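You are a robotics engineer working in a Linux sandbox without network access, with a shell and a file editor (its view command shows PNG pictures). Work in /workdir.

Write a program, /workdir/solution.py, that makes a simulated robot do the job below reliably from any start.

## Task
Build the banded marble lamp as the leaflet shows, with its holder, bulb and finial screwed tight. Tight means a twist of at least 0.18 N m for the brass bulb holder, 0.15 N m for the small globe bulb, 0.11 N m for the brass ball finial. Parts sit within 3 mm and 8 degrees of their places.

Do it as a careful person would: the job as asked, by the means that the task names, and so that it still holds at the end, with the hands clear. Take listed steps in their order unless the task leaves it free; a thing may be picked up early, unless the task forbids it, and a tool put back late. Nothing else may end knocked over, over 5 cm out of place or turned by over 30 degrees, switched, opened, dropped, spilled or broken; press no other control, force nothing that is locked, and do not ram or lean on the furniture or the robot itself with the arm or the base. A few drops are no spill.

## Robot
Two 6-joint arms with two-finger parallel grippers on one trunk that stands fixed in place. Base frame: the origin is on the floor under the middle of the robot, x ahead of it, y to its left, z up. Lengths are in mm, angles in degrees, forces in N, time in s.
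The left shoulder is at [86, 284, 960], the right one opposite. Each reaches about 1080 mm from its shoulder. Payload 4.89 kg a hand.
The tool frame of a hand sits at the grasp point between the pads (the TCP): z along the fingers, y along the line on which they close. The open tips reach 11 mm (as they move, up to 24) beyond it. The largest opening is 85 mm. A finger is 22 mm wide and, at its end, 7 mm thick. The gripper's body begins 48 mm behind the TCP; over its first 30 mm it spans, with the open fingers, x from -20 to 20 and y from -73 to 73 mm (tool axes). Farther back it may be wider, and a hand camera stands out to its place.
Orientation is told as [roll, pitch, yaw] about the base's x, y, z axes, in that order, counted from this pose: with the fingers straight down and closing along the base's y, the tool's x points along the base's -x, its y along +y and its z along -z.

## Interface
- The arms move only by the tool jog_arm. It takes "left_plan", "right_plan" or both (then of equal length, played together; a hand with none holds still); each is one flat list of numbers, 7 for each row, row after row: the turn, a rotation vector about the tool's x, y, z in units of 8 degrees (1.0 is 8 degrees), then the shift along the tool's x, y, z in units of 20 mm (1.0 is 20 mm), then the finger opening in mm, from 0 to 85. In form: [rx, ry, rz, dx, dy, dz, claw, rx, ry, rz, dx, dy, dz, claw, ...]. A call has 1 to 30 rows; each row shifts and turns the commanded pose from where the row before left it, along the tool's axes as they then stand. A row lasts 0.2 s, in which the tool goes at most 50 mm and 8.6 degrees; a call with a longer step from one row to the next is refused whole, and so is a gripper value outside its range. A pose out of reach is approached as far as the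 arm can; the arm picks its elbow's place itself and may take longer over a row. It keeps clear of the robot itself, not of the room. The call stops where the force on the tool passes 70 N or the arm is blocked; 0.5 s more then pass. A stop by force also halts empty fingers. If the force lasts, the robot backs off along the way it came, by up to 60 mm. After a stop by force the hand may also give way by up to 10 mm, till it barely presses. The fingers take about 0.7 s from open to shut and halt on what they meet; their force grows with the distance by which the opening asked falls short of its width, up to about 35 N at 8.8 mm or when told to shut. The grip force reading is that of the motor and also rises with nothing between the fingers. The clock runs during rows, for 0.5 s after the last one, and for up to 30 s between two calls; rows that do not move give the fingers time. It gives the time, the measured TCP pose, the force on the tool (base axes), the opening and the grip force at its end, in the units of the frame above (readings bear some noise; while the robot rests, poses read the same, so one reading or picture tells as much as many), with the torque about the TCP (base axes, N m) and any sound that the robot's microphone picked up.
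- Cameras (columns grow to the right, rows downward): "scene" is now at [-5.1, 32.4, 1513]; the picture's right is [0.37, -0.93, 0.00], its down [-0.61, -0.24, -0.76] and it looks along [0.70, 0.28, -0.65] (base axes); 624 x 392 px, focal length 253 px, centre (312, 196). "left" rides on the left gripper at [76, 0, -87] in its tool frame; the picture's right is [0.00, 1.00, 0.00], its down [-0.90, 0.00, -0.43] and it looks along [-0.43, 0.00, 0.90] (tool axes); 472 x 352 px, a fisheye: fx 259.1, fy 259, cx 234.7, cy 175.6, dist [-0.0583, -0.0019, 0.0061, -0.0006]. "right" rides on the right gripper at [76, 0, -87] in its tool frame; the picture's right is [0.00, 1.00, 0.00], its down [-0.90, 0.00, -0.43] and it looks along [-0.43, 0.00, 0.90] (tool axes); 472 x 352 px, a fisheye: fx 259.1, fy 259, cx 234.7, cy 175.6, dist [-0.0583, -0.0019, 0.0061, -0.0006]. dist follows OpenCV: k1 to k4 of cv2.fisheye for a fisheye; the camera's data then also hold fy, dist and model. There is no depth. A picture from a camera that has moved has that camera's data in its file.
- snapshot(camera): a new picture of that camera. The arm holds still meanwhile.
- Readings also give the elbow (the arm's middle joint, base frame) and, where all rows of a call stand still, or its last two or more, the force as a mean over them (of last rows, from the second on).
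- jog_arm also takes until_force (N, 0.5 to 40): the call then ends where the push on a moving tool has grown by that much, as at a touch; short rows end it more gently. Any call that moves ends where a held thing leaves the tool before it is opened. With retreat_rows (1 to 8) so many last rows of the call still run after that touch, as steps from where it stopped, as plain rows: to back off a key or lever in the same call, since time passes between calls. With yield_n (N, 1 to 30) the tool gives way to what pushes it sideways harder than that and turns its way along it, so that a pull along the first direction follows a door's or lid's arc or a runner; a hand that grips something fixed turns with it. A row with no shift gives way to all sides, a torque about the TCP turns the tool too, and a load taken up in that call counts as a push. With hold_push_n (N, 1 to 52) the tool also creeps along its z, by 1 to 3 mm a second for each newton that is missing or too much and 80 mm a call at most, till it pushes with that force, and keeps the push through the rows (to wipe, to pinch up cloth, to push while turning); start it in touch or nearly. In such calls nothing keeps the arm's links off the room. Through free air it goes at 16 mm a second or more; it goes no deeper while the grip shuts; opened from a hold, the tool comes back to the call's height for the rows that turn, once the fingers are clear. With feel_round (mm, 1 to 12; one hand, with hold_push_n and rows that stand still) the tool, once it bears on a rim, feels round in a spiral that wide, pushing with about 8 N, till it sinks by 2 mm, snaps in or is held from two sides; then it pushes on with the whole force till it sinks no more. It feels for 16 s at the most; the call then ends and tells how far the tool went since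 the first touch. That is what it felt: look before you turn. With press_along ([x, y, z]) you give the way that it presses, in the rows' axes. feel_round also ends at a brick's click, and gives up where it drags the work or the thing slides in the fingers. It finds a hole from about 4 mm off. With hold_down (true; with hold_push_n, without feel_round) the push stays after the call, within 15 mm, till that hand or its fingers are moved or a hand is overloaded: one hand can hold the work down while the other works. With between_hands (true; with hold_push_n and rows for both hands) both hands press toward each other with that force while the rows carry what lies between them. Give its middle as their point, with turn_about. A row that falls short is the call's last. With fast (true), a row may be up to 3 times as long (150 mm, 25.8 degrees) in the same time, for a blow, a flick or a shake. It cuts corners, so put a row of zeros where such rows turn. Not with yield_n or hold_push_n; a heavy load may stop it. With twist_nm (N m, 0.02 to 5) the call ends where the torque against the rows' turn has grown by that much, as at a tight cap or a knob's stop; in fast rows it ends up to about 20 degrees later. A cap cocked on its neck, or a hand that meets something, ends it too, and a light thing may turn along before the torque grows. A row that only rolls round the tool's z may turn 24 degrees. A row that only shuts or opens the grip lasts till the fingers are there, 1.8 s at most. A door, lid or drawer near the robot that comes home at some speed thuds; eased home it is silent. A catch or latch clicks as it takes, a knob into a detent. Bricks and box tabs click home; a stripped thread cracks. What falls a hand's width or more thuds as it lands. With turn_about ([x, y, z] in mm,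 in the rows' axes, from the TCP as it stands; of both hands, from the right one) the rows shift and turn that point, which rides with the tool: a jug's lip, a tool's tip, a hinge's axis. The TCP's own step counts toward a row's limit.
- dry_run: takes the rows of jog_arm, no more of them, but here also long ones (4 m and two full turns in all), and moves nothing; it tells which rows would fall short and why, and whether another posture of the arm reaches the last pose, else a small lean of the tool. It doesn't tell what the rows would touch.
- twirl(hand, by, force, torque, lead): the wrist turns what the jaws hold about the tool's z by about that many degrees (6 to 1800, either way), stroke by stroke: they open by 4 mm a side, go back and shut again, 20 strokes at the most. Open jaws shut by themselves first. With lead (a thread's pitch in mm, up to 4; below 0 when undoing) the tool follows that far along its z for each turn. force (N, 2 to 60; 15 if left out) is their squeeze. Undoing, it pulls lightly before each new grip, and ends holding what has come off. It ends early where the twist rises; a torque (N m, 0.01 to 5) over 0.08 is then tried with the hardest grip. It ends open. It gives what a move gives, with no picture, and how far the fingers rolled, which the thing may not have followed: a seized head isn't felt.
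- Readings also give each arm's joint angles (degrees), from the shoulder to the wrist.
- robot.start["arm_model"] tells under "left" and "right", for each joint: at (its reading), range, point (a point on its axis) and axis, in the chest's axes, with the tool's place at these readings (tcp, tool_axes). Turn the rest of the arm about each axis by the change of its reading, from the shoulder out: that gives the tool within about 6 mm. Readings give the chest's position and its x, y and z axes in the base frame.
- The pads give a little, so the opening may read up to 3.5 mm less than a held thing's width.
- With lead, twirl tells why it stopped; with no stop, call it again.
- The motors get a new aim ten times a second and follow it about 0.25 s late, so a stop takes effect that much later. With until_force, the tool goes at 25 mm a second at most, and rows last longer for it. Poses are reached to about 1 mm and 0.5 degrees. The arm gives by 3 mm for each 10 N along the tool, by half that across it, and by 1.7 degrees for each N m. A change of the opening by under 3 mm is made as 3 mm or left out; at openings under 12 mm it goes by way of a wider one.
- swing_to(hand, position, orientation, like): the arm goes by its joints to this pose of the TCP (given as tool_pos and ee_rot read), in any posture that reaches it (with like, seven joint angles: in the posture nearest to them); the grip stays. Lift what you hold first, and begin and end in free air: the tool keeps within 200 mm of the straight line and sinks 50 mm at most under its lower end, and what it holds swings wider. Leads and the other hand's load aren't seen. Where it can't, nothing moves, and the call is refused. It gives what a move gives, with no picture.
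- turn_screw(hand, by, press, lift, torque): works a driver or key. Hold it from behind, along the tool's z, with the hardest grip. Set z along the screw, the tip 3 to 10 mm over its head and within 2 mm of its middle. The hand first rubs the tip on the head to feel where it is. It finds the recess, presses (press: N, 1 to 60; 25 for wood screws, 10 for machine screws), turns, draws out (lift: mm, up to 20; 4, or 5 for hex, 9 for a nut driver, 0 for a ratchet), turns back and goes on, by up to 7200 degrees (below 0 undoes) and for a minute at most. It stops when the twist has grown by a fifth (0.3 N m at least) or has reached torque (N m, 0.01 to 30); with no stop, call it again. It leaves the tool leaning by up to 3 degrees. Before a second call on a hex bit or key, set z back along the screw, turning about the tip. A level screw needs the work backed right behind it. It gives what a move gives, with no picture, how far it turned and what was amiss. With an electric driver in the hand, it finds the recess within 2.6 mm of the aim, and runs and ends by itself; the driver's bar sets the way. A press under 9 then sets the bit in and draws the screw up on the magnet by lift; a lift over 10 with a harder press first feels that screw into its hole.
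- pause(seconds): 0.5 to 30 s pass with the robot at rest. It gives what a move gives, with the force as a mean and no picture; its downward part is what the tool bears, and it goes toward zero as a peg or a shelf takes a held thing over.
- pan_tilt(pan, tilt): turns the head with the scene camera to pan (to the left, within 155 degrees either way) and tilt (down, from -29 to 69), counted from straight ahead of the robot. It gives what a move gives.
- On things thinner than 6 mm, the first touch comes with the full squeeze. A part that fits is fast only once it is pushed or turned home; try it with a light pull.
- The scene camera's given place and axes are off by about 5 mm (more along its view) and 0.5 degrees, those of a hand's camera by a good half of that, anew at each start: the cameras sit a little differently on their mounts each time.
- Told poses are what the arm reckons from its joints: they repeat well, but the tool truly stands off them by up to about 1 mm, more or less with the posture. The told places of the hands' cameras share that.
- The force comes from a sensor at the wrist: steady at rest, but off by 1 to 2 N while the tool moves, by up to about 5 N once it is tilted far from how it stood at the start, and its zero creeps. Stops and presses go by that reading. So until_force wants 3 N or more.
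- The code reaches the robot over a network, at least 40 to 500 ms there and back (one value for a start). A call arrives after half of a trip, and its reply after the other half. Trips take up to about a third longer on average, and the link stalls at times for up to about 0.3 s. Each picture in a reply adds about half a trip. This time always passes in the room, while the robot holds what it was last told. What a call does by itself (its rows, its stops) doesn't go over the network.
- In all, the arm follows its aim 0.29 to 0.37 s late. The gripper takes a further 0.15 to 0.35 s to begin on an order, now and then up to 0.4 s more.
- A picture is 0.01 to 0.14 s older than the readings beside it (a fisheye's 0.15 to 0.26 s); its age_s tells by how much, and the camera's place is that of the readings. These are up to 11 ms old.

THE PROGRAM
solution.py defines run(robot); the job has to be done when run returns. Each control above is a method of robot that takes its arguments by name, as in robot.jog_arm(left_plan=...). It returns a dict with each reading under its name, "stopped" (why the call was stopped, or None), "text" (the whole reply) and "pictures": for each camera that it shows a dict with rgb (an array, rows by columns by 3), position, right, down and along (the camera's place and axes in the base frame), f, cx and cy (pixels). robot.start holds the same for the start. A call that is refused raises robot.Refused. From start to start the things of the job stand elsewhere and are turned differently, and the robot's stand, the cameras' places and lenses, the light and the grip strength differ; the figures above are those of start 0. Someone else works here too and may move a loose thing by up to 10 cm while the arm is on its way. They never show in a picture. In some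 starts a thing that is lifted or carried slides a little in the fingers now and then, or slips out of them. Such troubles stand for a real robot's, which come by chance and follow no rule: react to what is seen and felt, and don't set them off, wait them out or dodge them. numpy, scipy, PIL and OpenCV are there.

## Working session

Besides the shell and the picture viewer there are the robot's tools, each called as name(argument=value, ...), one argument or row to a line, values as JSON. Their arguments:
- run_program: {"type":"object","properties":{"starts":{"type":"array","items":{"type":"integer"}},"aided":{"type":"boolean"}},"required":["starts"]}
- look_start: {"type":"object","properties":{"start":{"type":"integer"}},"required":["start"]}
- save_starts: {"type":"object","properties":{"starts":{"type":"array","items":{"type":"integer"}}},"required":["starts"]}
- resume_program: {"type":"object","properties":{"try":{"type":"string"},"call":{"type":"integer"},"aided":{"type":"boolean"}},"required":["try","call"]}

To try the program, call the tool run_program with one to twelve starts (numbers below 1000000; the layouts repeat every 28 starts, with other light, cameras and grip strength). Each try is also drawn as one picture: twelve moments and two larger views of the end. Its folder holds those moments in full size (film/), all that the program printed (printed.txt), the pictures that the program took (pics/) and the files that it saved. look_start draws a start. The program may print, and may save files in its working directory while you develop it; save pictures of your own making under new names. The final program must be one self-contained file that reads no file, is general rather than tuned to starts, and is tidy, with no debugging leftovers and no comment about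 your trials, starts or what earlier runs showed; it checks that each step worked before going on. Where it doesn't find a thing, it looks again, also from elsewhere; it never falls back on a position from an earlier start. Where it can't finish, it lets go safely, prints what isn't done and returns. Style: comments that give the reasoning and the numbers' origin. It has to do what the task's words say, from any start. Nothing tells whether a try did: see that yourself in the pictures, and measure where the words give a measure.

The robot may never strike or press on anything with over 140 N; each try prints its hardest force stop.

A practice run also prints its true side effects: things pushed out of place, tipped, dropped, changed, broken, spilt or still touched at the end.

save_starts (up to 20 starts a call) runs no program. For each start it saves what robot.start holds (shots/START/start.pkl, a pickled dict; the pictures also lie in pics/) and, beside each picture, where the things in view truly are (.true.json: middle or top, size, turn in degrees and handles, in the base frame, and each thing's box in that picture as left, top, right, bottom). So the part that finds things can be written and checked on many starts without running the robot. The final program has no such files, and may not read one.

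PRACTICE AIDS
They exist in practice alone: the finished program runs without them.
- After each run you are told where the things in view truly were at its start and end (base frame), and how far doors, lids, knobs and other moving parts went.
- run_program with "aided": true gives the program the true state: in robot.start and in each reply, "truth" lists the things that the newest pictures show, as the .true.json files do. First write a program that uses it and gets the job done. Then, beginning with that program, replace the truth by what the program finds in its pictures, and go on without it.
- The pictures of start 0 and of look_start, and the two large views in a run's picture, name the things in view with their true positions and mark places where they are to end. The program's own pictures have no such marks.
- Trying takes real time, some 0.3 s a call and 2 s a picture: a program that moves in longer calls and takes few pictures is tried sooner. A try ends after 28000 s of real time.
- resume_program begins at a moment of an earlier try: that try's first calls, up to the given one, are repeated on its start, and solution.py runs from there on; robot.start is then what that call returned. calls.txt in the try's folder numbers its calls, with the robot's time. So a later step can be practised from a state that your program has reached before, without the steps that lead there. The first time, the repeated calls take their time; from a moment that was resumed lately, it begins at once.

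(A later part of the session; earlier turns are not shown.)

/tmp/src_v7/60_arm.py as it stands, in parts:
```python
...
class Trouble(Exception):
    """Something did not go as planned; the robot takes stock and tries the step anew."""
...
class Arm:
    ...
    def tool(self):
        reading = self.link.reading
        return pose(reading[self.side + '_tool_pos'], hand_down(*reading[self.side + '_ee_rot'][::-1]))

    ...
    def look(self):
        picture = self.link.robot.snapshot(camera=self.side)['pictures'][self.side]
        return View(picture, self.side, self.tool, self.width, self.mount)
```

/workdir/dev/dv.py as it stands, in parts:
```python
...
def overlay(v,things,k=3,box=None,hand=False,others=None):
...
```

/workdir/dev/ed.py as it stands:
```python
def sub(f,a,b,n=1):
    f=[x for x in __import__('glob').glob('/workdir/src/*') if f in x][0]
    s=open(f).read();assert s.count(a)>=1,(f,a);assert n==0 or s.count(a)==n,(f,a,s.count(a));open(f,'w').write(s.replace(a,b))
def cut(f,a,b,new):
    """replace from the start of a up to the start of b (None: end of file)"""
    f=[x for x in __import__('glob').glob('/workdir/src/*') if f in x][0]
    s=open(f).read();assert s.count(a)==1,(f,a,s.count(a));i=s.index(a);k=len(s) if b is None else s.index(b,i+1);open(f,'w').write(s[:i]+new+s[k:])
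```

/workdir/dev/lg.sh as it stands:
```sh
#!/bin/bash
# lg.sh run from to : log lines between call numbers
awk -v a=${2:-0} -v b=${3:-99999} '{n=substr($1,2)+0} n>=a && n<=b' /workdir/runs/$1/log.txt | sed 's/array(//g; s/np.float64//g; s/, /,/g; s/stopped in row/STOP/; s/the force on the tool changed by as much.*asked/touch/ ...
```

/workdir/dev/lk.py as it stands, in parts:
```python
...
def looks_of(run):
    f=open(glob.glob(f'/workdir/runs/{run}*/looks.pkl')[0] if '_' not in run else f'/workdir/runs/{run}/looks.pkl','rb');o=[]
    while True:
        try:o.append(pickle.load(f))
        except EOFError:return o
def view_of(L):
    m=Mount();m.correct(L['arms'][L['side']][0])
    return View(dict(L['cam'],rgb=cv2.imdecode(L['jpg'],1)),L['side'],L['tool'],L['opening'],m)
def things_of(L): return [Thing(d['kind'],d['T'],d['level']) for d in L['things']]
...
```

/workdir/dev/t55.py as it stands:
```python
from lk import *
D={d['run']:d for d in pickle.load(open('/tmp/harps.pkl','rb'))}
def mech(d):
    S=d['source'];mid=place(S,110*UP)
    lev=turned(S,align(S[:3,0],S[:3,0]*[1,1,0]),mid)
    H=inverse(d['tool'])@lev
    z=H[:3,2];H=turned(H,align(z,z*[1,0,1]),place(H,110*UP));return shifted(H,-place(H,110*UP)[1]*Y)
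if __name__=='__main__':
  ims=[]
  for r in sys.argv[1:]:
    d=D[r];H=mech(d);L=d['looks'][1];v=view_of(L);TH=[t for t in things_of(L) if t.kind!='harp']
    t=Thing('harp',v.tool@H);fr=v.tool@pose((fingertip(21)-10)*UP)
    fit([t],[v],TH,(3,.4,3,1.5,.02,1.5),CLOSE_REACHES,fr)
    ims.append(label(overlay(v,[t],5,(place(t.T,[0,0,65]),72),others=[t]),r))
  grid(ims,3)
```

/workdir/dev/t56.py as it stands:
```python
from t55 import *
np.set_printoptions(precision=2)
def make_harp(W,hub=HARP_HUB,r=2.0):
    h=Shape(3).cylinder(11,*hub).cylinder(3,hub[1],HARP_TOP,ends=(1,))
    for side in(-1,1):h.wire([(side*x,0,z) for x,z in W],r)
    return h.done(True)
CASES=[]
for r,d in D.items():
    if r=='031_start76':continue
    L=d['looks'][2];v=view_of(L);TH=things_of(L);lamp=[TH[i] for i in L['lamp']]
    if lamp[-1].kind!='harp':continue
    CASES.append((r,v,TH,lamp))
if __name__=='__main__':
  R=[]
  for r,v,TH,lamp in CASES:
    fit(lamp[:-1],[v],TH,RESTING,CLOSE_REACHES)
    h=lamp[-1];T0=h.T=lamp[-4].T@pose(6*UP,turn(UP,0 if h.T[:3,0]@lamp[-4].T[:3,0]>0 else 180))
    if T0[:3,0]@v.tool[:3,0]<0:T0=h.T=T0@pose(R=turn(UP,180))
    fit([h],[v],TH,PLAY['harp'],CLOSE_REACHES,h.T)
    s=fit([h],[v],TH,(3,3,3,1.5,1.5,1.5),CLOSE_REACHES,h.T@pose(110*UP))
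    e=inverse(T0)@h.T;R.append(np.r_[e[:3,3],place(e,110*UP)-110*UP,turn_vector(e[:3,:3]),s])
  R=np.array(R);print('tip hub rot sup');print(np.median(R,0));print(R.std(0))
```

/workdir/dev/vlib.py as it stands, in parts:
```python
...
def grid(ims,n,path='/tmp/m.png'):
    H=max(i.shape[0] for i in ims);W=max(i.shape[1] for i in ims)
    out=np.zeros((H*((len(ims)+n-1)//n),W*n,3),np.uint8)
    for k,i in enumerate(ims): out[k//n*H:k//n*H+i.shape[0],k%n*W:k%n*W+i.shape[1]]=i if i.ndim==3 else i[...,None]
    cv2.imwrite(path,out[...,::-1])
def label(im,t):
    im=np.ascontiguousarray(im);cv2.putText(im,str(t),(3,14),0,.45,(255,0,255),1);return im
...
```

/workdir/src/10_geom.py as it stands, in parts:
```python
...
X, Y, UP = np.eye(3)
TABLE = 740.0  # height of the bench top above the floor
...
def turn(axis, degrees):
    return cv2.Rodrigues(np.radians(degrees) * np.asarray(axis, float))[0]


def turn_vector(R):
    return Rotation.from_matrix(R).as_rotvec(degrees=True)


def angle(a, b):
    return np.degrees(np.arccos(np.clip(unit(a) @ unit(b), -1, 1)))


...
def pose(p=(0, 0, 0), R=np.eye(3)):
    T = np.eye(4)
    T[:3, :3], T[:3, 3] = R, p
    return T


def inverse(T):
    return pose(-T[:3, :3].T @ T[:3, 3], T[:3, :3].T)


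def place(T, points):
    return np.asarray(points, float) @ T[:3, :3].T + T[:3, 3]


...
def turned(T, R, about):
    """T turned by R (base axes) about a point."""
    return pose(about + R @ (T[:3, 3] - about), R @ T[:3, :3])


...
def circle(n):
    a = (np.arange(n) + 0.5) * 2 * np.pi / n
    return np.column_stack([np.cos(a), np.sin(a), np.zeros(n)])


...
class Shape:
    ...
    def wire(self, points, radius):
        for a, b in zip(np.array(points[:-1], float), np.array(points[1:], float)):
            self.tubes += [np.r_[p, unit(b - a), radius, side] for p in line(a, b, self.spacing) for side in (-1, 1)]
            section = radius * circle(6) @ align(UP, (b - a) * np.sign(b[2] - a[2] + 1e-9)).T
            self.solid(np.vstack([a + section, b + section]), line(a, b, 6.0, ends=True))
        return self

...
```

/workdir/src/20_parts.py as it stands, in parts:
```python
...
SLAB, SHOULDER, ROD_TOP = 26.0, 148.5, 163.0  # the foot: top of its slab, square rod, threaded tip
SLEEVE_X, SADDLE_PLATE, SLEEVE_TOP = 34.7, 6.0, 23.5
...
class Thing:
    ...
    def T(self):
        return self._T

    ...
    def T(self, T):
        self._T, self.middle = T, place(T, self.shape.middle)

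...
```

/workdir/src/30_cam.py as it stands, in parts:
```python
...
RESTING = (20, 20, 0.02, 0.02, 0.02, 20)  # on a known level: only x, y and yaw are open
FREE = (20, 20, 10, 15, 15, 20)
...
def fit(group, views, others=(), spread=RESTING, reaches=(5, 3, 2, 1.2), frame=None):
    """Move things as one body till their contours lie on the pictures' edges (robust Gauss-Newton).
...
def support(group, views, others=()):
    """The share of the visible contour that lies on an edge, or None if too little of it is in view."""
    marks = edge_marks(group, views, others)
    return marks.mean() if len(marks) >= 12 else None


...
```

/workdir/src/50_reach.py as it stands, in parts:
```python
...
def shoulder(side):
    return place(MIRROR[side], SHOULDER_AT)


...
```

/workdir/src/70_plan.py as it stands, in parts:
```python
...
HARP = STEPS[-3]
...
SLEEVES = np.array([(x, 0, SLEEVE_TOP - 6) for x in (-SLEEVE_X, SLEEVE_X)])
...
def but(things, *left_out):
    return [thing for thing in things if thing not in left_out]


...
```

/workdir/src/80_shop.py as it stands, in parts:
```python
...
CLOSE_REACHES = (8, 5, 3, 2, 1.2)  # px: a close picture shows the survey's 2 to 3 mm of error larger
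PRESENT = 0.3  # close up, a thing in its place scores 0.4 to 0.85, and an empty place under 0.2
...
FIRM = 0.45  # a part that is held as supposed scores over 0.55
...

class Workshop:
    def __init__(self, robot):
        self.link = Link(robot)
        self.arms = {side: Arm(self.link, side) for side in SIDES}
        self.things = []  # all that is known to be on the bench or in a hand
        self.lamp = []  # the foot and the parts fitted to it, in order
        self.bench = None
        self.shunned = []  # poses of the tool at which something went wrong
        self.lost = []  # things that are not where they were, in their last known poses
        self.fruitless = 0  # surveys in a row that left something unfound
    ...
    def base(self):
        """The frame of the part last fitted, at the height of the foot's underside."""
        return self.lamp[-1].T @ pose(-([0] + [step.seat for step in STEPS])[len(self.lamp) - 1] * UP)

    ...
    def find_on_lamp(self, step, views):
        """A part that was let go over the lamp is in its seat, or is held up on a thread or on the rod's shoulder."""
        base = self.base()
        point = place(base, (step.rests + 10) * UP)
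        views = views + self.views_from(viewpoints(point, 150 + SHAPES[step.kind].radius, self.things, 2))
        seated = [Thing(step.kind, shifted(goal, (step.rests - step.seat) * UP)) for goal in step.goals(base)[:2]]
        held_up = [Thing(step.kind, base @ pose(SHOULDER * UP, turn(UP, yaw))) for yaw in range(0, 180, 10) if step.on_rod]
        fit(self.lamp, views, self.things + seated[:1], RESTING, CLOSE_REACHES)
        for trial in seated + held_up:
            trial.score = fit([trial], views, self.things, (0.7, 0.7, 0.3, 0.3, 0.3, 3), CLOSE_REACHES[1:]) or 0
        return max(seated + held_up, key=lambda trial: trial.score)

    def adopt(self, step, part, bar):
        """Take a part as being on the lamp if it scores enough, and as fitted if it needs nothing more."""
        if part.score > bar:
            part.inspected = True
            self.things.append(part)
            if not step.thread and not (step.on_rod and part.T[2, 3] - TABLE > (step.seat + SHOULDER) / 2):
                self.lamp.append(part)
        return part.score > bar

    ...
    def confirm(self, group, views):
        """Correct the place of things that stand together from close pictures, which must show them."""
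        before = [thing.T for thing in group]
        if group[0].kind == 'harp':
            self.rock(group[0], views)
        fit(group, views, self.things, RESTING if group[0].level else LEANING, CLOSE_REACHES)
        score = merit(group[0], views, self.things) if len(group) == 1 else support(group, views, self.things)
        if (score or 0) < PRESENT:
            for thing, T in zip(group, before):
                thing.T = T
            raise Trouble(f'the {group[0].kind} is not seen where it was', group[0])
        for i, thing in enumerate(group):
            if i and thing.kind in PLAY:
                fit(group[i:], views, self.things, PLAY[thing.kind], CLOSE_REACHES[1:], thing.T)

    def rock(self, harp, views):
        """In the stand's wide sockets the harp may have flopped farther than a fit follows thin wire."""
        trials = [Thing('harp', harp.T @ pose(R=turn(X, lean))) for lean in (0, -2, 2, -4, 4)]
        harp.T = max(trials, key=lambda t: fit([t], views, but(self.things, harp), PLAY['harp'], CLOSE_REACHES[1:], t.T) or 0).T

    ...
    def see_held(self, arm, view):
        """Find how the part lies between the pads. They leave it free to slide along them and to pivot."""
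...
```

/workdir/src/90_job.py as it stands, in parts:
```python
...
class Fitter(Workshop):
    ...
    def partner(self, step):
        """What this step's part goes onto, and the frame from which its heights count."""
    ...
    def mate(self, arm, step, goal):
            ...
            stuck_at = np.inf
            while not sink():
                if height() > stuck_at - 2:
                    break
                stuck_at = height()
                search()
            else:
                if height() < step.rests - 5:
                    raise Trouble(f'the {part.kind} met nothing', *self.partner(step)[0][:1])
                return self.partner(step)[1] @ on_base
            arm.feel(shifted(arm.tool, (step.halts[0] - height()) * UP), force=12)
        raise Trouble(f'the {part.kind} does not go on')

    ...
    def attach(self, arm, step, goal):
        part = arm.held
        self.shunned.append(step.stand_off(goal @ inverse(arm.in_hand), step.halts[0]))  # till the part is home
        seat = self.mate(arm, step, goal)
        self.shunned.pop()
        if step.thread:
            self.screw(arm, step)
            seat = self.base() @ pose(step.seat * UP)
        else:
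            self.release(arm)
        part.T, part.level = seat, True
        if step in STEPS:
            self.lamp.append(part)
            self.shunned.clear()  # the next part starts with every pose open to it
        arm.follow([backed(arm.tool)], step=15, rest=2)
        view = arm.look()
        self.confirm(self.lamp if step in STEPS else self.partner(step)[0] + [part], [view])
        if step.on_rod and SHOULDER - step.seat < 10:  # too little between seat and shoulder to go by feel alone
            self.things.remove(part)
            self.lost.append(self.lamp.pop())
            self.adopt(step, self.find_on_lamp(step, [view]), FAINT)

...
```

```bash
cd /workdir; cat src/40_find*; dev/lg.sh 031_start76 410 450 210
```

```text
# ======================================================================================
# Finding things: all views are laid over each other on level planes above the bench.
# An edge adds up only on the plane at its true height.
# ======================================================================================

CELL, LEVEL = 2.5, 4.0  # grid pitch across and between the planes
GRID_LOW, GRID_SIZE = np.array([500.0, -520.0]), (288, 592)  # what the two arms can reach of the bench


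def cell_of(points):
    return np.round((np.asarray(points)[..., :2] - GRID_LOW) / CELL).astype(int)


def cell_on_grid(point):
    return tuple(np.clip(cell_of(point), 0, np.subtract(GRID_SIZE, 1)))


def footprint(thing):
    return cv2.convexHull(cell_of(place(thing.T, thing.shape.corners))[:, ::-1].astype(np.int32))


def disc(radius):
    return cv2.getStructuringElement(cv2.MORPH_ELLIPSE, (2 * int(radius / CELL) + 1,) * 2)


class Ground:
    def __init__(self, views):
        self.views, self.levels = views, {}
        seen, green = np.zeros((2,) + GRID_SIZE, np.float32)
        for view, (pixels, weight) in zip(views, self.laid(6.0)):
            seen += weight
            green += weight * view.sample(view.green, pixels)
        # A cell is bare if a third of its views show green: the others may be looking past a thing.
        self.bare = (green > 0.17 * seen + 0.05).astype(np.uint8)
        self.bench = np.zeros(GRID_SIZE, np.uint8)
        count, labels, stats, _ = cv2.connectedComponentsWithStats(cv2.erode(self.bare, disc(5)))
        if count > 1:
            largest = (labels == 1 + stats[1:, cv2.CC_STAT_AREA].argmax()).astype(np.uint8)
            cv2.fillConvexPoly(self.bench, cv2.convexHull(cv2.findNonZero(largest)), 1)

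    def laid(self, height):
        """For each view: the pixel of every cell on this plane, and how much that view counts there."""
        axes = [low + CELL * (4 * np.arange(n // 4) + 1.5) for low, n in zip(GRID_LOW, GRID_SIZE)]
        points = np.stack(np.meshgrid(*axes, [TABLE + height], indexing='ij'), -1)[:, :, 0]
        for view in self.views:
            nearness = np.minimum(400 / np.linalg.norm(points - view.T[:3, 3], axis=-1), 1) ** 3
            pixels, nearness = (cv2.resize(a.astype(np.float32), GRID_SIZE[::-1]) for a in (view.project(points), nearness))
            yield pixels, nearness * cv2.remap(view.open, pixels, None, cv2.INTER_NEAREST)

    def edges(self, level):
        """Mean edge on a plane: its size is the strength, its phase twice the normal's angle."""
        if level not in self.levels:
            total, seen = np.zeros(GRID_SIZE + (2,), np.float32), np.full(GRID_SIZE, 0.3, np.float32)
            channels = np.ones((1, 3), np.float32)
            for view, (pixels, weight) in zip(self.views, self.laid(level * LEVEL)):
                image = view.sample(view.image, pixels)
                gx, gy = (cv2.Sobel(image, -1, *order, scale=1 / 8) for order in ((0, 1), (1, 0)))
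                xx, yy, xy = (cv2.transform(a * b, channels) for a, b in ((gx, gx), (gy, gy), (gx, gy)))
                share = weight / (xx + yy + EDGE_SLOPE ** 2)
                total[..., 0] += share * (xx - yy)
                total[..., 1] += share * 2 * xy
                seen += weight
            self.levels[level] = (total / seen[..., None]).view(np.complex64).ravel()
        return self.levels[level]

    def covered(self, but=()):
        """Cells of the bench that are not bare, leaving out the footprints of some things."""
        cells = cv2.dilate(1 - self.bare, disc(8)) & self.bench
        for thing in but:
            cv2.fillConvexPoly(cells, footprint(thing), 0)
        return cells

    def patches(self, things):
        """The middles of places that the things do not explain: something lies there, or no view reaches them."""
        cells = cv2.morphologyEx(self.covered(things), cv2.MORPH_OPEN, disc(13))
        return [np.r_[GRID_LOW + CELL * middle[::-1], TABLE] for middle in cv2.connectedComponentsWithStats(cells)[3][1:]]

    def match(self, shape, T, cells):
        """How well the shape's outline from above lies on edges, with its middle over each cell."""
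        points, tangents = shape.contours(place(inverse(T), 5000 * UP))
        points, tangents = place(T, points), tangents @ T[:3, :3].T
        # Steep lines belong to no plane, and the planes are only kept for low things and rims.
        keep = (abs(tangents[:, 2]) < 0.7) & ((points[:, 2] < TABLE + 62) | (abs(tangents[:, 2]) < 0.05))
        keep = np.flatnonzero(keep)[::max(1, keep.sum() // 40)]
        offsets = np.round(points[keep, :2] / CELL).astype(int) @ [GRID_SIZE[1], 1]
        phases = -np.exp(-2j * np.arctan2(tangents[keep, 1], tangents[keep, 0])).astype(np.complex64)
        # Each direction counts alike, so that a long board is also placed by its short ends.
        weights = 1 / (np.maximum(np.outer(phases, phases.conj()).real, 0) ** 2).sum(1)
        phases *= weights / weights.sum()
        levels = np.round((points[keep, 2] - TABLE) / LEVEL).astype(int)
        total = np.zeros(len(cells), np.complex64)
        for offset, phase, level in zip(offsets, phases, levels):
            total += self.edges(level).take(cells + offset, mode='clip') * phase
        score, inside = total.real.copy(), place(T, shape.core)
        inside = inside[inside[:, 2] < TABLE + 50][:8 if shape.radius < 60 else None]
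        if len(inside) and not shape.airy:
            offsets = np.round(inside[:, :2] / CELL).astype(int) @ [GRID_SIZE[1], 1]
            score -= 0.7 * self.bare.take(cells + offsets[:, None], mode='clip').mean(0)
        return score

    def guesses(self, kind, rests, mask, count, apart=40, beside=()):
        """The best poses for a kind of thing: its middle on the mask, so many degrees apart, and not inside those beside it."""
        shape, cells, found = SHAPES[kind], np.flatnonzero(mask), []
        for rest in rests if len(cells) else ():
            # Yaw steps move the outline's far ends by about two cells.
            reach = np.linalg.norm(place(rest.T, shape.corners)[:, :2], axis=1).max()
            for yaw in np.arange(0, rest.period, np.degrees(2.2 * CELL / reach)):
                T = turned(rest.T, turn(UP, yaw), np.zeros(3))
                score = self.match(shape, T, cells)
                for _ in range(min(count, 4)):
                    best = score.argmax()
                    at = np.divmod(cells[best], GRID_SIZE[1])
                    found.append((score[best], shifted(T, np.r_[GRID_LOW + CELL * np.array(at), 0]), rest))
                    score[(abs(cells // GRID_SIZE[1] - at[0]) < 7) & (abs(cells % GRID_SIZE[1] - at[1]) < 7)] = -1
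        kept = []
        for score, T, rest in sorted(found, key=lambda f: -f[0])[:1500]:
            guess = Thing(kind, T, rest.level)
            if (all(np.linalg.norm(guess.middle - other.middle) > 12 or askew(T, other.T) > apart for other in kept)
                    and all(overlap(guess, thing) < 7 for thing in beside)):
                guess.score = score
                kept.append(guess)
                if len(kept) == count:
                    break
        return kept


class Rest:
    """A way of lying: which way in the thing is up, on what height, and after what yaw it repeats."""

    def __init__(self, kind, up, period, height=0.0, level=True):
        shape, R = SHAPES[kind], align(up, UP)
        lowest = (shape.corners @ R.T)[:, 2].min()
        self.T = pose(np.r_[-(R @ shape.middle)[:2], TABLE + height - lowest], R)
        self.period, self.level = period, level  # level: it lies flat on a known height


def tipped(degrees, toward=X):
    return turn(cross(UP, toward), degrees) @ UP


ROUND_PARTS = ('holder', 'bulb', 'finial', 'shade')
# How far a part's axis is from plumb when it lies on its side; tapers make this differ from 90 degrees.
ON_ITS_SIDE = {'short block': 104, 'thin block': 90, 'tall block': 82, 'saddle': 90, 'holder': 90, 'bulb': 78, 'harp': 85,
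               'shade': 90, 'finial': 83}

# How things are expected to lie. The saddle and the bulb may lean on something flat.
USUAL_RESTS = {
    'leaflet': [Rest('leaflet', UP, 360)],
    'peg board': [Rest('peg board', UP, 180)],
    'stand': [Rest('stand', UP, 360)],
    'foot': [Rest('foot', UP, 90)],
    'shade': [Rest('shade', UP, 1)],
    'short block': [Rest('short block', UP, 90)],
    'tall block': [Rest('tall block', UP, 90)],
    'thin block': [Rest('thin block', UP, 90)],
    'band': [Rest('band', UP, 90, height) for height in (PEG_SEAT, 0)],
    'saddle': [Rest('saddle', UP, 180), Rest('saddle', UP, 180, 11, level=False)]
    + [Rest('saddle', tipped(a, toward), 360, level=False) for toward in (X, Y) for a in (12, 23, 34)],
    'holder': [Rest('holder', X, 180, RIB)],
    'bulb': [Rest('bulb', tipped(a), 360, level=a == 78) for a in (78, 95, 114)],
    'finial': [Rest('finial', tipped(83), 360)],
}


@functools.cache
def any_rests(kind, height):
    """Every way up that a fall may leave, in steps that a fit bridges; what looks alike is left out."""
    most = {'foot': 30, 'band': 90, 'thin block': 90, 'holder': 90}.get(kind, 180)
    towards = {'saddle': (0, 30, 60, 90, 120, 150), 'harp': (90,)}.get(kind, (0,) if kind in ROUND_PARTS else (0, 45))
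    ups = [UP, -UP] if most == 180 else [UP]
    ups += [tipped(a, heading(toward)) for a in range(15, min(most + 1, 180), 15) for toward in towards]
    return [Rest(kind, up, 360, height, level=False) for up in ups]


def best_views(thing, views, count=5):
    """The views that show most of the thing, and show it largest."""
    core, worth = place(thing.T, thing.shape.core), {}
    for view in views:
        share = (view.within(view.project(core)) & ~view.behind_hand(core, 2)).mean()
        if share > 0.25:
            worth[view] = share / np.linalg.norm(view.T[:3, 3] - thing.middle)
    return sorted(worth, key=worth.get, reverse=True)[:count]


def looks(thing, views, others=()):
    """Over the thing's visible area: the share of bench green, and how yellow it is."""
    green, yellow = [], []
    for view in views:
        points = place(thing.T, thing.shape.core)
        points = points[view.within(view.project(points))]
        points = points[~view.behind_hand(points, 2) & ~view.behind(points, [t for t in others if t is not thing])]
        if len(points):
            pixels = view.project(points)
            red, _, blue = view.sample(view.rgb, pixels).astype(float).T
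            green += list(view.sample(view.green, pixels))
            yellow += list((red - blue) / (red + blue + 20))
    return (np.mean(green), np.mean(yellow)) if green else (0.0, 0.0)


MARBLE = ('short block', 'tall block', 'thin block', 'bulb')
LEAST_YELLOW = {'band': 0.12, 'holder': 0.15, 'finial': 0.15, 'saddle': 0.05}  # flat brass may glare white
LARGE = ('leaflet', 'peg board', 'stand', 'foot', 'shade')
KIT = LARGE + ('harp', 'short block', 'tall block', 'thin block', 'thin block', 'band', 'band', 'band',
               'saddle', 'holder', 'bulb', 'finial')
FLAT_TOPS = {'foot': SLAB, 'stand': STAND_SEAT, 'peg board': BOARD}
TRUSTED = 0.42  # right poses score 0.5 to 0.85; wrong ones that nothing else rules out stay under 0.4


def merit(thing, views, others):
    """Edge support, less what speaks against it: a corner inside the bench, bench showing through, or the wrong colour."""
    share = support([thing], views, others)
    if share is None:
        return None
    share -= 0.08 * max(-thing.clearance - 2, 0)
    if thing.shape.airy:
        return share
    green, yellow = looks(thing, views, others)
    off_colour = yellow - 0.08 if thing.kind in MARBLE else LEAST_YELLOW.get(thing.kind, -1) - yellow
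    return share - 1.5 * max(green - 0.04, 0) - 3 * max(off_colour, 0)


def settle(thing, views, others):
    """Fit a loose thing to the views and score it."""
    views = best_views(thing, views)
    if thing.kind == 'shade':
        turn_spokes(thing, views[:2], others)
    fit([thing], views, others, RESTING if thing.level else FREE)
    thing.score = merit(thing, views, others)
    return thing.score


def turn_spokes(shade, views, others):
    trials = [Thing('shade', shade.T @ pose(R=turn(UP, yaw))) for yaw in range(0, 120, 5)]
    others = [thing for thing in others if thing is not shade]
    shade.T = max(trials, key=lambda trial: support([trial], views, others) or 0).T


def turn_stem(thing, views, others):
    """A ball's outline is the same whichever way its stem points, so all ways are tried."""
    def evidence(trial, count=None):
        # A sum, not a mean, which would favour hiding the stem behind the ball. Chance edges give under 0.25.
        return (edge_marks([trial], views[:count], others) - 0.25).sum()

    centre, others = place(thing.T, BALLS[thing.kind] * UP), [other for other in others if other is not thing]
    ways = [tipped(tilt, toward) for tilt in range(0, 181, 12) for toward in circle(1 + int(30 * np.sin(np.radians(tilt))))]
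    trials = [Thing(thing.kind, turned(thing.T, align(thing.T[:3, 2], way), centre)) for way in ways]
    trials = sorted((trial for trial in trials if trial.clearance > -3), key=lambda trial: -evidence(trial, 3))[:5]
    for trial in trials:
        fit([trial], views, others, FREE)
    thing.T = max(trials + [thing], key=evidence).T


def overlap(a, b):
    """How deep two things reach into each other."""
    if np.linalg.norm(a.middle - b.middle) > a.shape.radius + b.shape.radius:
        return -np.inf
    return max(-q.shape.distance(place(inverse(q.T) @ p.T, np.vstack([p.shape.skin, p.shape.core]))).min()
               for p, q in ((a, b), (b, a)))


def of_kind(things, kind):
    return [thing for thing in things if thing.kind == kind]


def missing(things):
    kinds = list(KIT)
    for thing in things:
        if thing.kind in kinds:
            kinds.remove(thing.kind)
    return kinds


def accept(guesses, views, things, bar=TRUSTED):
    """Add to things the guesses that the views bear out, the surest first."""
    guesses = [guess for guess in guesses if settle(guess, views, things) is not None]
    for guess in sorted(guesses, key=lambda g: -g.score - 0.05 * g.level):
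        if guess.kind in missing(things) and all(overlap(guess, thing) < 3.5 for thing in things):
            if guess.kind in BALLS and not guess.level and guess.score > 0.3:
                turn_stem(guess, best_views(guess, views), things)
            # Scored again, since what was accepted meanwhile may hide a part of it.
            if (settle(guess, views, things) or 0) > bar:
                things.append(guess)


def usual_guesses(ground, things, kinds):
    guesses = []
    for kind in dict.fromkeys(kinds):
        # Bands and the saddle may lie on something flat, and the saddle may cover a thin block.
        shared = {'band': ('peg board',), 'saddle': ('peg board', 'stand', 'thin block'), 'thin block': ('saddle',)}
        mask = ground.covered([thing for thing in things if thing.kind not in shared.get(kind, ())])
        if kind in ('leaflet', 'shade'):  # their middles may show bench, or lie beyond it
            mask = cv2.dilate(mask, disc(70))
            mask[::2] = mask[:, ::2] = 0
        guesses += ground.guesses(kind, USUAL_RESTS.get(kind, ()), mask, 3 if kind in LARGE else 2 + 2 * kinds.count(kind))
    return guesses


def fallen_guesses(ground, things, kind, near, within):
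    """Poses any way up round a place: on the bench or leaning on something, and on top of what is flat."""
    shape = SHAPES[kind]
    mask = cv2.circle(np.zeros(GRID_SIZE, np.uint8), cell_of(near)[::-1].tolist(), int((within + shape.radius) / CELL), 1, -1)
    if not shape.airy:
        mask &= ground.covered()
    if shape.radius > 60:
        mask[::2] = mask[:, ::2] = 0
    guesses = ground.guesses(kind, any_rests(kind, 0), mask, 24, 20, things)
    for under in things if kind not in LARGE else ():
        if under.kind in FLAT_TOPS:
            on_it = mask & cv2.fillConvexPoly(np.zeros_like(mask), footprint(under), 1)
            guesses += ground.guesses(kind, any_rests(kind, FLAT_TOPS[under.kind]), on_it, 8, 20, things)
    return guesses


def take_stock(ground, things, fallen=()):
    """Look for whatever of the kit is not among things, lying as usual. What has fallen is not expected to."""
    def wanted():
        return [kind for kind in missing(things) if kind not in fallen]

    for kind in LARGE:
        if kind in wanted():
            accept(usual_guesses(ground, things, [kind]), ground.views, things)
    for stand in of_kind(things, 'stand') if 'harp' in missing(things) else ():
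        harp = Thing('harp', stand.T @ pose((SOCKET_X, 0, STAND_SEAT)), level=False)
        harp.inspected = True  # the stand settles how it lies
        if (settle(harp, ground.views, things) or 0) > TRUSTED:
            things.append(harp)
    # Each round leaves less bench unexplained, and so fewer false leads for the next.
    for _ in range(3):
        accept(usual_guesses(ground, things, [kind for kind in wanted() if kind not in LARGE]), ground.views, things)


[410 1196s]     look
[410 1196s]   confirm foot 11 moved [ 0.6  0.2 -0. ] [-0.   0.   0.3] sup 0.69  
[410 1196s] CKPT 11  cpu 76
[410 1196s] PICK harp left lean 1 w 21 [ 725.1 -156.9  817.8]
[411 1203s]     jog_a l 25  [725.3,-153.4,931.7] [0.6,13.1,102.1] F [0.6,1.4,0.6] T [-0.18,0.04,0.01] w 34.7  
[412 1203s]     look
[412 1203s]   confirm harp 1 moved [-0.5  2.1 -0.1] [ 1.8  0.2 -0.8] sup 0.77  
[413 1206s]     jog_a l 8 {'until_force': 5.0} [724.8,-154.8,894.3] [0.6,11.5,101.7] F [0.4,1.9,0.4] T [-0.28,0.03,0.02] w 34.7  
[414 1207s]     jog_a l 4 {'until_force': 5.0} [724.6,-154.8,876.7] [0.1,11.5,101.1] F [0.4,1.6,0.4] T [-0.21,0.05,0.02] w 34.7  
[415 1209s]     jog_a l 3  [724.6,-154.8,876.7] [0.1,11.5,101.1] F [0.4,1.3,0.3] T [-0.18,0.04,0.0] w 21.6  
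[416 1211s]     jog_a l 5 {'until_force': 9} [724.8,-154.8,898.8] [0.0,11.5,101.1] F [0.0,2.3,-1.0] T [-0.33,-0.05,0.01] w 21.6  
[417 1213s]     jog_a l 4  [724.7,-155.4,932.3] [0.1,11.5,101.1] F [-0.1,2.2,-1.3] T [-0.32,-0.06,0.02] w 21.6  
[417 1213s] MATE harp
[418 1220s]     jog_a l 30  [775.4,101.7,1097.2] [9.2,6.0,-110.1] F [-0.2,1.6,-0.8] T [-0.22,-0.09,-0.04] w 21.6  
[419 1222s]     jog_a l 9  [786.2,155.5,1131.0] [-0.2,12.8,-154.5] F [-0.3,1.8,-1.3] T [-0.24,-0.09,-0.05] w 21.6  
[420 1222s]     look
[420 1222s]   held moved [-0.2 -0.1  0.2] [-0.2  0.1 -0.5] sup 0.66 0.7 
[420 1222s]   confirm foot 11 moved [0.6 0.6 0. ] [-0.  -0.   0.1] sup 0.63  
[421 1224s]     jog_a l 2  [787.2,155.4,1131.0] [-0.1,13.2,-155.0] F [-0.1,1.8,-1.0] T [-0.24,-0.07,-0.04] w 21.6  
[422 1229s]     jog_a l 6 {'until_force': 5.0} [787.9,155.6,1049.7] [-0.1,13.3,-155.0] F [0.5,2.1,-0.8] T [-0.29,0.04,-0.04] w 21.6  
[423 1229s]     look
[423 1229s]   held moved [-0.1 -0.2 -0.3] [-0.  -0.2 -0.6] sup 0.71 0.71 
[423 1229s]   confirm foot 11 moved [-0.  -0.3 -0. ] [-0. -0. -0.] sup 0.65  
[424 1231s]     jog_a l 2  [787.7,155.7,1049.9] [-0.3,12.7,-155.0] F [0.3,1.3,-1.0] T [-0.17,-0.01,-0.02] w 21.6  
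[425 1232s]     jog_a l 2  [786.5,156.3,1040.0] [-0.6,13.3,-154.6] F [0.8,2.1,-1.2] T [-0.29,0.06,-0.03] w 21.6  
[426 1233s]     jog_a l 2  [788.1,155.4,1036.2] [-0.2,12.7,-154.5] F [-0.1,1.8,-1.4] T [-0.25,-0.07,-0.02] w 21.6  
[427 1235s]     jog_a l 6 {'until_force': 5.0} [789.2,155.6,1016.0] [-0.2,12.7,-154.5] F [0.6,1.6,0.2] T [-0.26,-0.04,-0.02] w 21.6 STOP 6 (left hand): touch
[427 1235s]   reached 151.9 of 150
[428 1237s]     jog_a l 3  [788.1,155.5,1016.3] [-0.2,12.7,-154.5] F [0.3,2.2,-0.3] T [-0.3,-0.02,-0.04] w 35.6  
[429 1239s]     jog_a l 6  [776.9,150.0,1070.1] [-0.2,12.7,-154.5] F [0.1,2.1,-1.1] T [-0.26,-0.07,-0.03] w 35.6  
[430 1239s]     look
[430 1239s]   confirm foot 12 moved [-0.5  0.  -0. ] [-0.  0.  0.] sup 0.43  
[430 1239s] CKPT 12  cpu 79
[430 1239s] PICK shade right lean 2 w 4 [1015.3 -107.8  794. ]
[431 1247s]     jog_a l 30  [510.1,488.3,1098.4] [0.2,-0.2,-5.4] F [0.4,1.4,0.2] T [-0.18,0.0,0.03] w 35.6  
[432 1248s]     jog_a l 4  [500.4,499.7,1100.0] [0.3,-0.1,-0.2] F [0.6,1.4,-0.2] T [-0.21,0.04,0.04] w 35.6  
[433 1255s]     jog_a r 28  [954.3,-62.4,907.2] [0.0,25.5,-131.3] F [0.0,-0.1,0.1] T [0.01,-0.02,0.04] w 24.5  
[434 1255s]     look
[434 1255s]   confirm shade 1 moved [0.5 0.7 0. ] [-0.  0. -2.] sup 0.79  
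[435 1258s]     jog_a r 8 {'until_force': 5.0} [958.0,-60.2,870.8] [0.0,26.0,-133.3] F [0.2,-0.6,0.3] T [0.06,0.03,0.06] w 24.5  
[436 1259s]     jog_a r 4 {'until_force': 5.0} [956.4,-60.6,852.4] [0.0,26.0,-133.3] F [0.3,0.0,-0.3] T [0.02,0.01,0.03] w 24.5  
[437 1261s]     jog_a r 3  [956.4,-60.6,852.5] [-0.2,26.0,-133.4] F [0.2,0.2,-0.2] T [0.09,0.06,0.03] w 5.2  
[438 1263s]     jog_a r 5 {'until_force': 9} [956.1,-60.5,873.7] [-0.1,26.0,-133.3] F [0.6,0.1,-1.7] T [0.08,0.05,0.05] w 5.2  
[439 1264s]     jog_a r 4  [956.6,-60.4,907.3] [-0.1,26.0,-133.4] F [0.4,0.1,-1.5] T [0.09,0.03,0.05] w 5.2  
[439 1264s] MATE shade
[440 1271s]     jog_a r 27  [715.2,166.0,1150.3] [-0.2,25.4,-101.1] F [0.7,0.3,-1.7] T [0.05,0.12,0.06] w 5.2  
[441 1271s]     look
[441 1271s]   held moved [ 1.  -0.2 -3.3] [-0.1 -2.1  0.8] sup 0.48 0.79 
[441 1271s]   confirm foot 12 moved [-0.5 -0.2 -0. ] [-0.   0.   0.6] sup 0.4  
[442 1273s]     jog_a r 2  [714.9,163.9,1157.0] [-1.9,25.8,-101.9] F [0.5,0.6,-1.5] T [0.0,0.07,0.05] w 5.2  
[443 1278s]     jog_a r 7 {'until_force': 5.0} [715.0,163.9,1056.8] [-2.0,25.8,-102.0] F [0.4,0.3,-0.9] T [0.0,0.07,0.07] w 5.2  
[444 1278s]     look
[444 1278s]   held moved [ 0.   0.1 -0.3] [ 0.2 -0.3  0.1] sup 0.79 0.81 
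[444 1278s]   confirm foot 12 moved [-1.1  0.4 -0. ] [-0.   0.   0.2] sup 0.47  
[445 1280s]     jog_a r 2  [715.4,161.6,1058.0] [-2.9,26.0,-101.4] F [0.0,0.4,-1.3] T [-0.01,0.03,0.02] w 5.2  
[446 1281s]     jog_a r 2  [714.3,162.0,1047.9] [-2.9,26.0,-101.3] F [0.4,0.2,-0.8] T [-0.02,0.08,0.05] w 5.2  
[447 1283s]     jog_a r 2  [715.0,162.1,1044.1] [-2.8,25.5,-100.8] F [0.5,0.0,-1.2] T [0.05,0.08,0.06] w 5.2  
[448 1284s]     jog_a r 6 {'until_force': 5.0} [714.6,162.3,1017.9] [-2.8,25.5,-100.8] F [0.5,0.1,-0.8] T [0.01,0.11,0.06] w 5.2  
[448 1284s] TROUBLE the shade met nothing
[448 1284s] CKPT 12  cpu 81
[449 1287s]     jog_a r 10 {'until_force': 25} [714.7,161.2,1063.2] [-2.8,25.5,-100.8] F [0.4,0.1,-1.7] T [0.07,0.07,0.06] w 5.2  
[449 1287s] PUT [ 840. -280.  740.] [0. 0. 1.]
[450 1294s]     jog_a r 30  [797.5,-222.5,991.3] [-2.9,25.4,-151.2] F [0.0,-0.5,-0.8] T [0.11,0.01,0.07] w 5.2  
```

```bash
cd /workdir/dev; cat > /tmp/e1.py <<'E'
from ed import *
sub('80_shop','''class Workshop:
''','''def astray(step, part, base):
    """Whether a part is held up on the rod's shoulder, or is a harp with its tips beside their sleeves."""
    if step.kind == 'harp':  # a tip beside its sleeve is 8 mm off, and goes down just as far as one inside
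        tips = place(inverse(base) @ part.T, SLEEVES * X)[:, :2]
        return np.linalg.norm(abs(tips) - [SLEEVE_X, 0], axis=1).max() > 5
    return step.on_rod and part.T[2, 3] - TABLE > (step.seat + SHOULDER) / 2


class Workshop:
''')
sub('80_shop','''        """A part that was let go over the lamp is in its seat, or is held up on a thread or on the rod's shoulder."""''','''        """A part that was let go over the lamp is in its seat, lies on its thread, or has gone astray."""''')
sub('80_shop','''        held_up = [Thing(step.kind, base @ pose(SHOULDER * UP, turn(UP, yaw))) for yaw in range(0, 180, 10) if step.on_rod]
        fit(self.lamp, views, self.things + seated[:1], RESTING, CLOSE_REACHES)
        for trial in seated + held_up:
            trial.score = fit([trial], views, self.things, (0.7, 0.7, 0.3, 0.3, 0.3, 3), CLOSE_REACHES[1:]) or 0
        return max(seated + held_up, key=lambda trial: trial.score)
''','''        amiss = [pose(SHOULDER * UP, turn(UP, yaw)) for yaw in range(0, 180, 10) if step.on_rod]
        amiss += [pose(step.seat * UP + 8 * way, turn(X, lean)) for way in circle(8) for lean in (-8, -4, 0, 4, 8) if step is HARP]
        trials = seated + [Thing(step.kind, base @ T) for T in amiss]
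        fit(self.lamp, views, self.things + seated[:1], RESTING, CLOSE_REACHES)
        for trial in trials:
            trial.score = fit([trial], views, self.things, (0.7, 0.7, 0.3, 0.3, 0.3, 3), CLOSE_REACHES[1:]) or 0
        return max(trials, key=lambda trial: trial.score)
''')
sub('80_shop','''            if not step.thread and not (step.on_rod and part.T[2, 3] - TABLE > (step.seat + SHOULDER) / 2):
''','''            if not step.thread and not astray(step, part, self.base()):
''')
sub('90_job','''                    raise Trouble(f'the {part.kind} met nothing', *self.partner(step)[0][:1])
                return self.partner(step)[1] @ on_base
''','''                    raise Trouble(f'the {part.kind} met nothing', *self.partner(step)[0][:1])
                if part.kind != 'harp' or self.see_held(arm, arm.look()) > FIRM and not astray(step, part, self.partner(step)[1]):
                    return self.partner(step)[1] @ on_base
''')
sub('90_job','''        if step.on_rod and SHOULDER - step.seat < 10:  # too little between seat and shoulder to go by feel alone
''','''        # Between the saddle's seat and the rod's shoulder there is too little to go by feel alone.
        if step.kind == 'saddle' or step is HARP and (support([part], [view], self.things) or 0) < FIRM:
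''')
E
PYTHONPATH=/workdir/dev python3 /tmp/e1.py
cat > t63.py <<'E'
from t56 import *
class A: pass
np.set_printoptions(precision=1)
print(sorted(round(support([lamp[-1]],[v],TH),2) for r,v,TH,lamp in CASES if Workshop.confirm(type('w',(),dict(things=TH))(),lamp,[v]) is None))
L=[L for L in looks_of('031_start76') if L['n']==430][0];v=view_of(L);TH=things_of(L);lamp=[TH[i] for i in L['lamp']]
w=Workshop.__new__(Workshop);w.things=TH;w.lamp=lamp;w.views_from=lambda p:[]
w.confirm(lamp,[v]);print('perched',support([lamp[-1]],[v],TH))
for r,v,TH,lamp in [('76',v,TH,lamp)]+CASES[:12]:
    w.things=but(TH,lamp[-1]);w.lamp=lamp[:-1];t0=time.time();h=w.find_on_lamp(HARP,[v]);e=inverse(w.base())@h.T
    print(r,round(h.score,2),e[:3,3],e[:3,2]*57,astray(HARP,h,w.base()),round(time.time()-t0,1))
E
python3 t63.py
```

```text
[np.float64(0.3), np.float64(0.43), np.float64(0.55), np.float64(0.57), np.float64(0.65), np.float64(0.69), np.float64(0.7), np.float64(0.7), np.float64(0.7), np.float64(0.71), np.float64(0.71), np.float64(0.71), np.float64(0.71), np.float64(0.72), np.float64(0.72), np.float64(0.72), np.float64(0.72), np.float64(0.73), np.float64(0.73), np.float64(0.73), np.float64(0.73), np.float64(0.73), np.float64(0.74), np.float64(0.74), np.float64(0.74), np.float64(0.74), np.float64(0.74), np.float64(0.74), np.float64(0.74), np.float64(0.74), np.float64(0.75), np.float64(0.75), np.float64(0.76), np.float64(0.77), np.float64(0.77), np.float64(0.77), np.float64(0.77), np.float64(0.77), np.float64(0.78), np.float64(0.78), np.float64(0.78), np.float64(0.78), np.float64(0.81)]
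perched 0.22715631402587638
76 0.43 [  7.4  -2.  150. ] [-0.   3.9 56.9] True 1.7
026_start52 0.82 [  0.7  -0.4 150. ] [-0.1 -0.2 57. ] False 1.6
026_start53 0.73 [  0.7  -1.4 150. ] [-0.2 -0.6 57. ] False 1.6
026_start54 0.53 [  2.    5.8 149.9] [-0.2 -3.8 56.9] True 1.9
026_start55 0.67 [  0.4  -0.9 150.1] [-0.  -0.5 57. ] False 2.1
026_start56 0.78 [  0.6  -0.8 149.9] [-0.2 -0.2 57. ] False 1.9
026_start57 0.73 [ -0.7   0.8 150. ] [ 0.2  0.5 57. ] False 1.7
026_start58 0.73 [  0.5  -1.1 150.1] [-0.1 -0.5 57. ] False 1.7
026_start59 0.72 [  0.4  -0.9 150. ] [-0.1 -0.3 57. ] False 1.9
026_start60 0.78 [  0.5  -0.5 149.9] [-0.2 -0.1 57. ] False 1.9
026_start61 0.7 [  0.9  -1.5 150. ] [-0.1 -0.5 57. ] False 1.7
026_start62 0.49 [ -2.7  -6.  150. ] [ 0.3  4.  56.9] True 1.7
026_start63 0.75 [  0.9  -0.7 150. ] [-0.2 -0.1 57. ] False 1.5
```

```bash
cd /workdir/dev; cat > t64.py <<'E'
from t56 import *
np.set_printoptions(precision=1)
ims=[]
for r,v,TH,lamp in CASES:
    if r not in('026_start54','026_start62','026_start57'):continue
    w=Workshop.__new__(Workshop);w.things=TH;w.lamp=lamp
    print(r,'mount',v.mount.error,'lean',angle(v.tool[:3,2],-UP),[round(support([t],[v],TH) or 0,2) for t in lamp])
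    w.confirm(lamp,[v]);print([round(support([t],[v],TH) or 0,2) for t in lamp]);h=lamp[-1]
    e=inverse(lamp[0].T)@h.T;print(e[:3,3],turn_vector(e[:3,:3]))
    ims.append(label(overlay(v,lamp,4,(place(h.T,[0,0,65]),75)),r))
    T0=h.T;fit([h],[v],TH,FREE,(14,10)+CLOSE_REACHES);e=inverse(T0)@h.T;print('free',e[:3,3],turn_vector(e[:3,:3]),support([h],[v],TH))
grid(ims,3)
E
python3 t64.py
```

```text
026_start54 mount [ 0.4 -1.1  1.7  0.1  0.   0.1  0.2] lean 0.412310381470461 [np.float64(0.93), np.float64(0.35), 0, 0, 0, 0, 0, np.float64(0.64), np.float64(0.65), 0, np.float64(0.66), np.float64(0.39)]
[np.float64(0.95), np.float64(0.34), 0, 0, 0, 0, 0, np.float64(0.69), np.float64(0.6), 0, np.float64(0.69), np.float64(0.57)]
[ -0.1  -0.1 149.9] [  0.8  -0.8 -91.9]
free [ 1.1  0.1 -1.8] [0.8 0.1 1.5] 0.7440136805767584
026_start57 mount [ 2.8 -0.1 -8.1 -0.   0.3  0.2 -0.1] lean 0.8944213857872726 [np.float64(0.94), np.float64(0.35), 0, 0, 0, 0, 0, np.float64(0.62), np.float64(0.69), 0, np.float64(0.73), np.float64(0.48)]
[np.float64(0.86), np.float64(0.4), 0, 0, 0, 0, 0, np.float64(0.6), np.float64(0.71), 0, np.float64(0.73), np.float64(0.72)]
[  0.2   0.7 149.9] [ 0.8  0.1 -0.1]
free [ 1.8 -0.2 -2.9] [ 0.3 -0.3  0.8] 0.7821433903602256
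026_start62 mount [ 0.2 -2.3 -5.5 -0.2  0.1  0.  -0.1] lean 1.1401577571462127 [np.float64(0.88), np.float64(0.35), 0, 0, 0, 0, 0, np.float64(0.65), np.float64(0.65), 0, np.float64(0.65), np.float64(0.37)]
[np.float64(0.92), np.float64(0.35), 0, 0, 0, 0, 0, np.float64(0.66), np.float64(0.68), 0, np.float64(0.67), np.float64(0.43)]
[  0.1   0.6 149.9] [ 0.5 -0.1 -1.4]
free [-6.2  2.5  3.7] [2.  3.2 1. ] 0.6522574843509547
```

View /tmp/m.png

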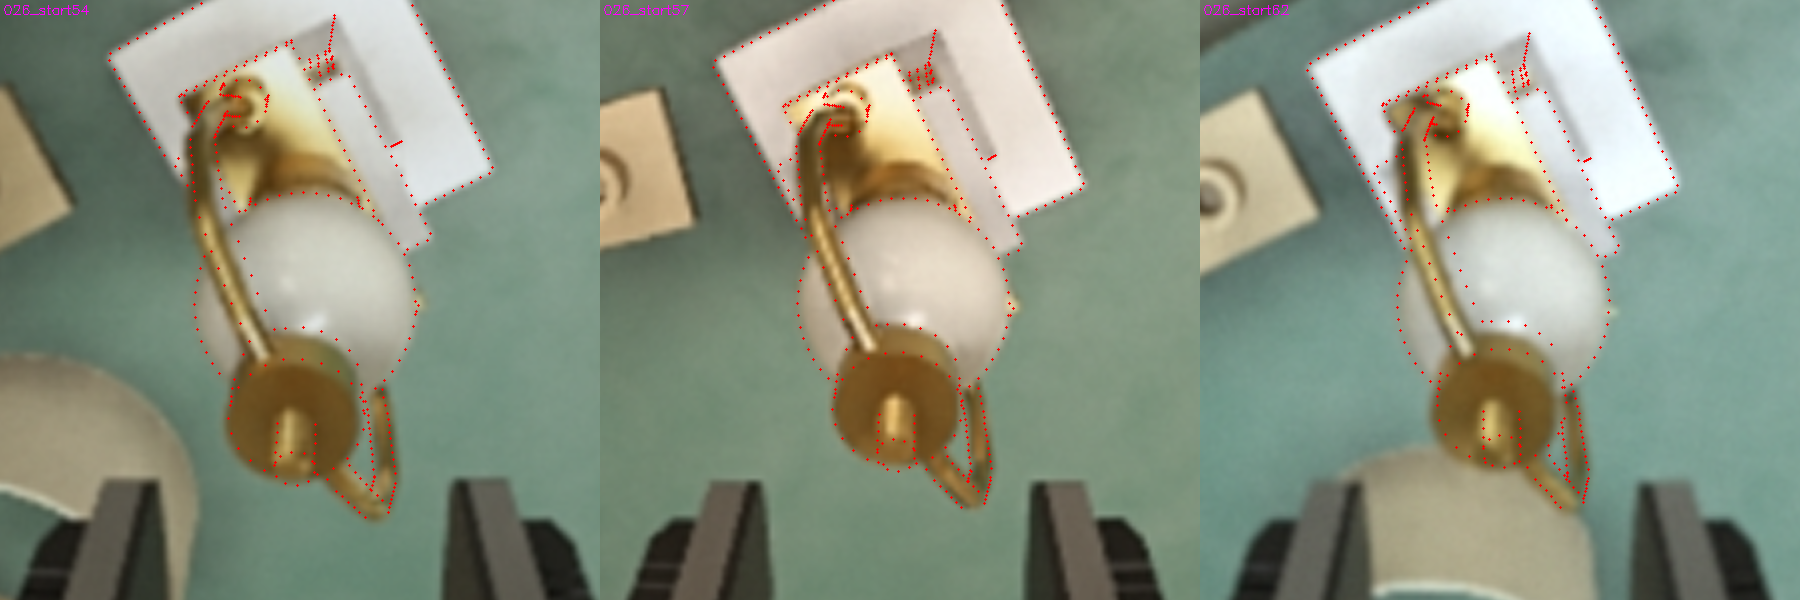

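```bash
cd /workdir/dev; cat > /tmp/e1.py <<'E'
from ed import *
sub('80_shop','''        if group[0].kind == 'harp':
            self.rock(group[0], views)
''','''        if group[-1].kind == 'harp':
            self.rock(group[-1], views)
''')
sub('80_shop','''"""In the stand's wide sockets the harp may have flopped farther than a fit follows thin wire."""''','''"""In its sockets the harp may have flopped farther than a fit follows thin wire."""''')
sub('90_job','''(support([part], [view], self.things) or 0) < FIRM:''','''(support([part], [view], self.things) or 0) < PRESENT:''')
E
PYTHONPATH=/workdir/dev python3 /tmp/e1.py; python3 t63.py | cut -c1-900 | sed 's/np.float64//g' | head -3
cat > t65.py <<'E'
from t56 import *
np.set_printoptions(precision=1)
# the saddle's yaw error as the harp shows it, and how far tips seem from the sleeves in the last look before sinking
o=[]
for r,v,TH,lamp in CASES:
    w=Workshop.__new__(Workshop);w.things=TH;w.lamp=lamp
    w.confirm(lamp,[v]);h=lamp[-1];T0=h.T;base=lamp[-2].T@pose(-168*UP)
    best=None
    for a in(-4,-2,0,2,4):
        t=Thing('harp',turned(T0,turn(v.tool[:3,1],a),place(T0,110*UP)));t.score=fit([t],[v],TH[:0]+but(TH,h),(3,.4,3,1.5,1.5,1.5),CLOSE_REACHES,pose(place(T0,110*UP),v.tool[:3,:3]))
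        if best is None or t.score>best.score:best=t
    tips=place(inverse(base)@best.T,SLEEVES*X)[:,:2];o.append((np.linalg.norm(abs(tips)-[SLEEVE_X,0],axis=1).max().round(1),round(best.score,2),r[-2:]))
print(sorted(o)[::-1][:12])
E
python3 t65.py | sed 's/np.float64//g'
```

```text
[((3.6), (0.69), '87'), ((2.6), (0.77), '80'), ((2.4), (0.75), '59'), ((2.3), (0.8), '88'), ((2.2), (0.78), '57'), ((2.1), (0.75), '89'), ((2.0), (0.76), '79'), ((2.0), (0.74), '54'), ((2.0), (0.73), '96'), ((1.7), (0.77), '84'), ((1.6), (0.82), '69'), ((1.6), (0.8), '66')]Traceback (most recent call last):
  File "/workdir/dev/t63.py", line 4, in <module>
    print(sorted(round(support([lamp[-1]],[v],TH),2) for r,v,TH,lamp in CASES if Workshop.confirm(type('w',(),dict(things=TH))(),lamp,[v]) is None))
          ~~~~~~^^^^^^^^^^^^^^^^^^^^^^^^^^^^^^^^^^^^^^^^^^^^^^^^^^^^^^^^^^^^^^^^^^^^^^^^^^^^^^^^^^^^^^^^^^^^^^^^^^^^^^^^^^^^^^^^^^^^^^^^^^^^^^^^^^^
  File "/workdir/dev/t63.py", line 4, in <genexpr>
    print(sorted(round(support([lamp[-1]],[v],TH),2) for r,v,TH,lamp in CASES if Workshop.confirm(type('w',(),dict(things=TH))(),lamp,[v]) is None))
                                                                                 ~~~~~~~~~~~~~~~~^^^^^^^^^^^^^^^^^^^^^^^^^^^^^^^^^^^^^^^^^
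  File "<string>", line 1936, in confirm
AttributeError: 'w' object has no attribute 'rock'
```

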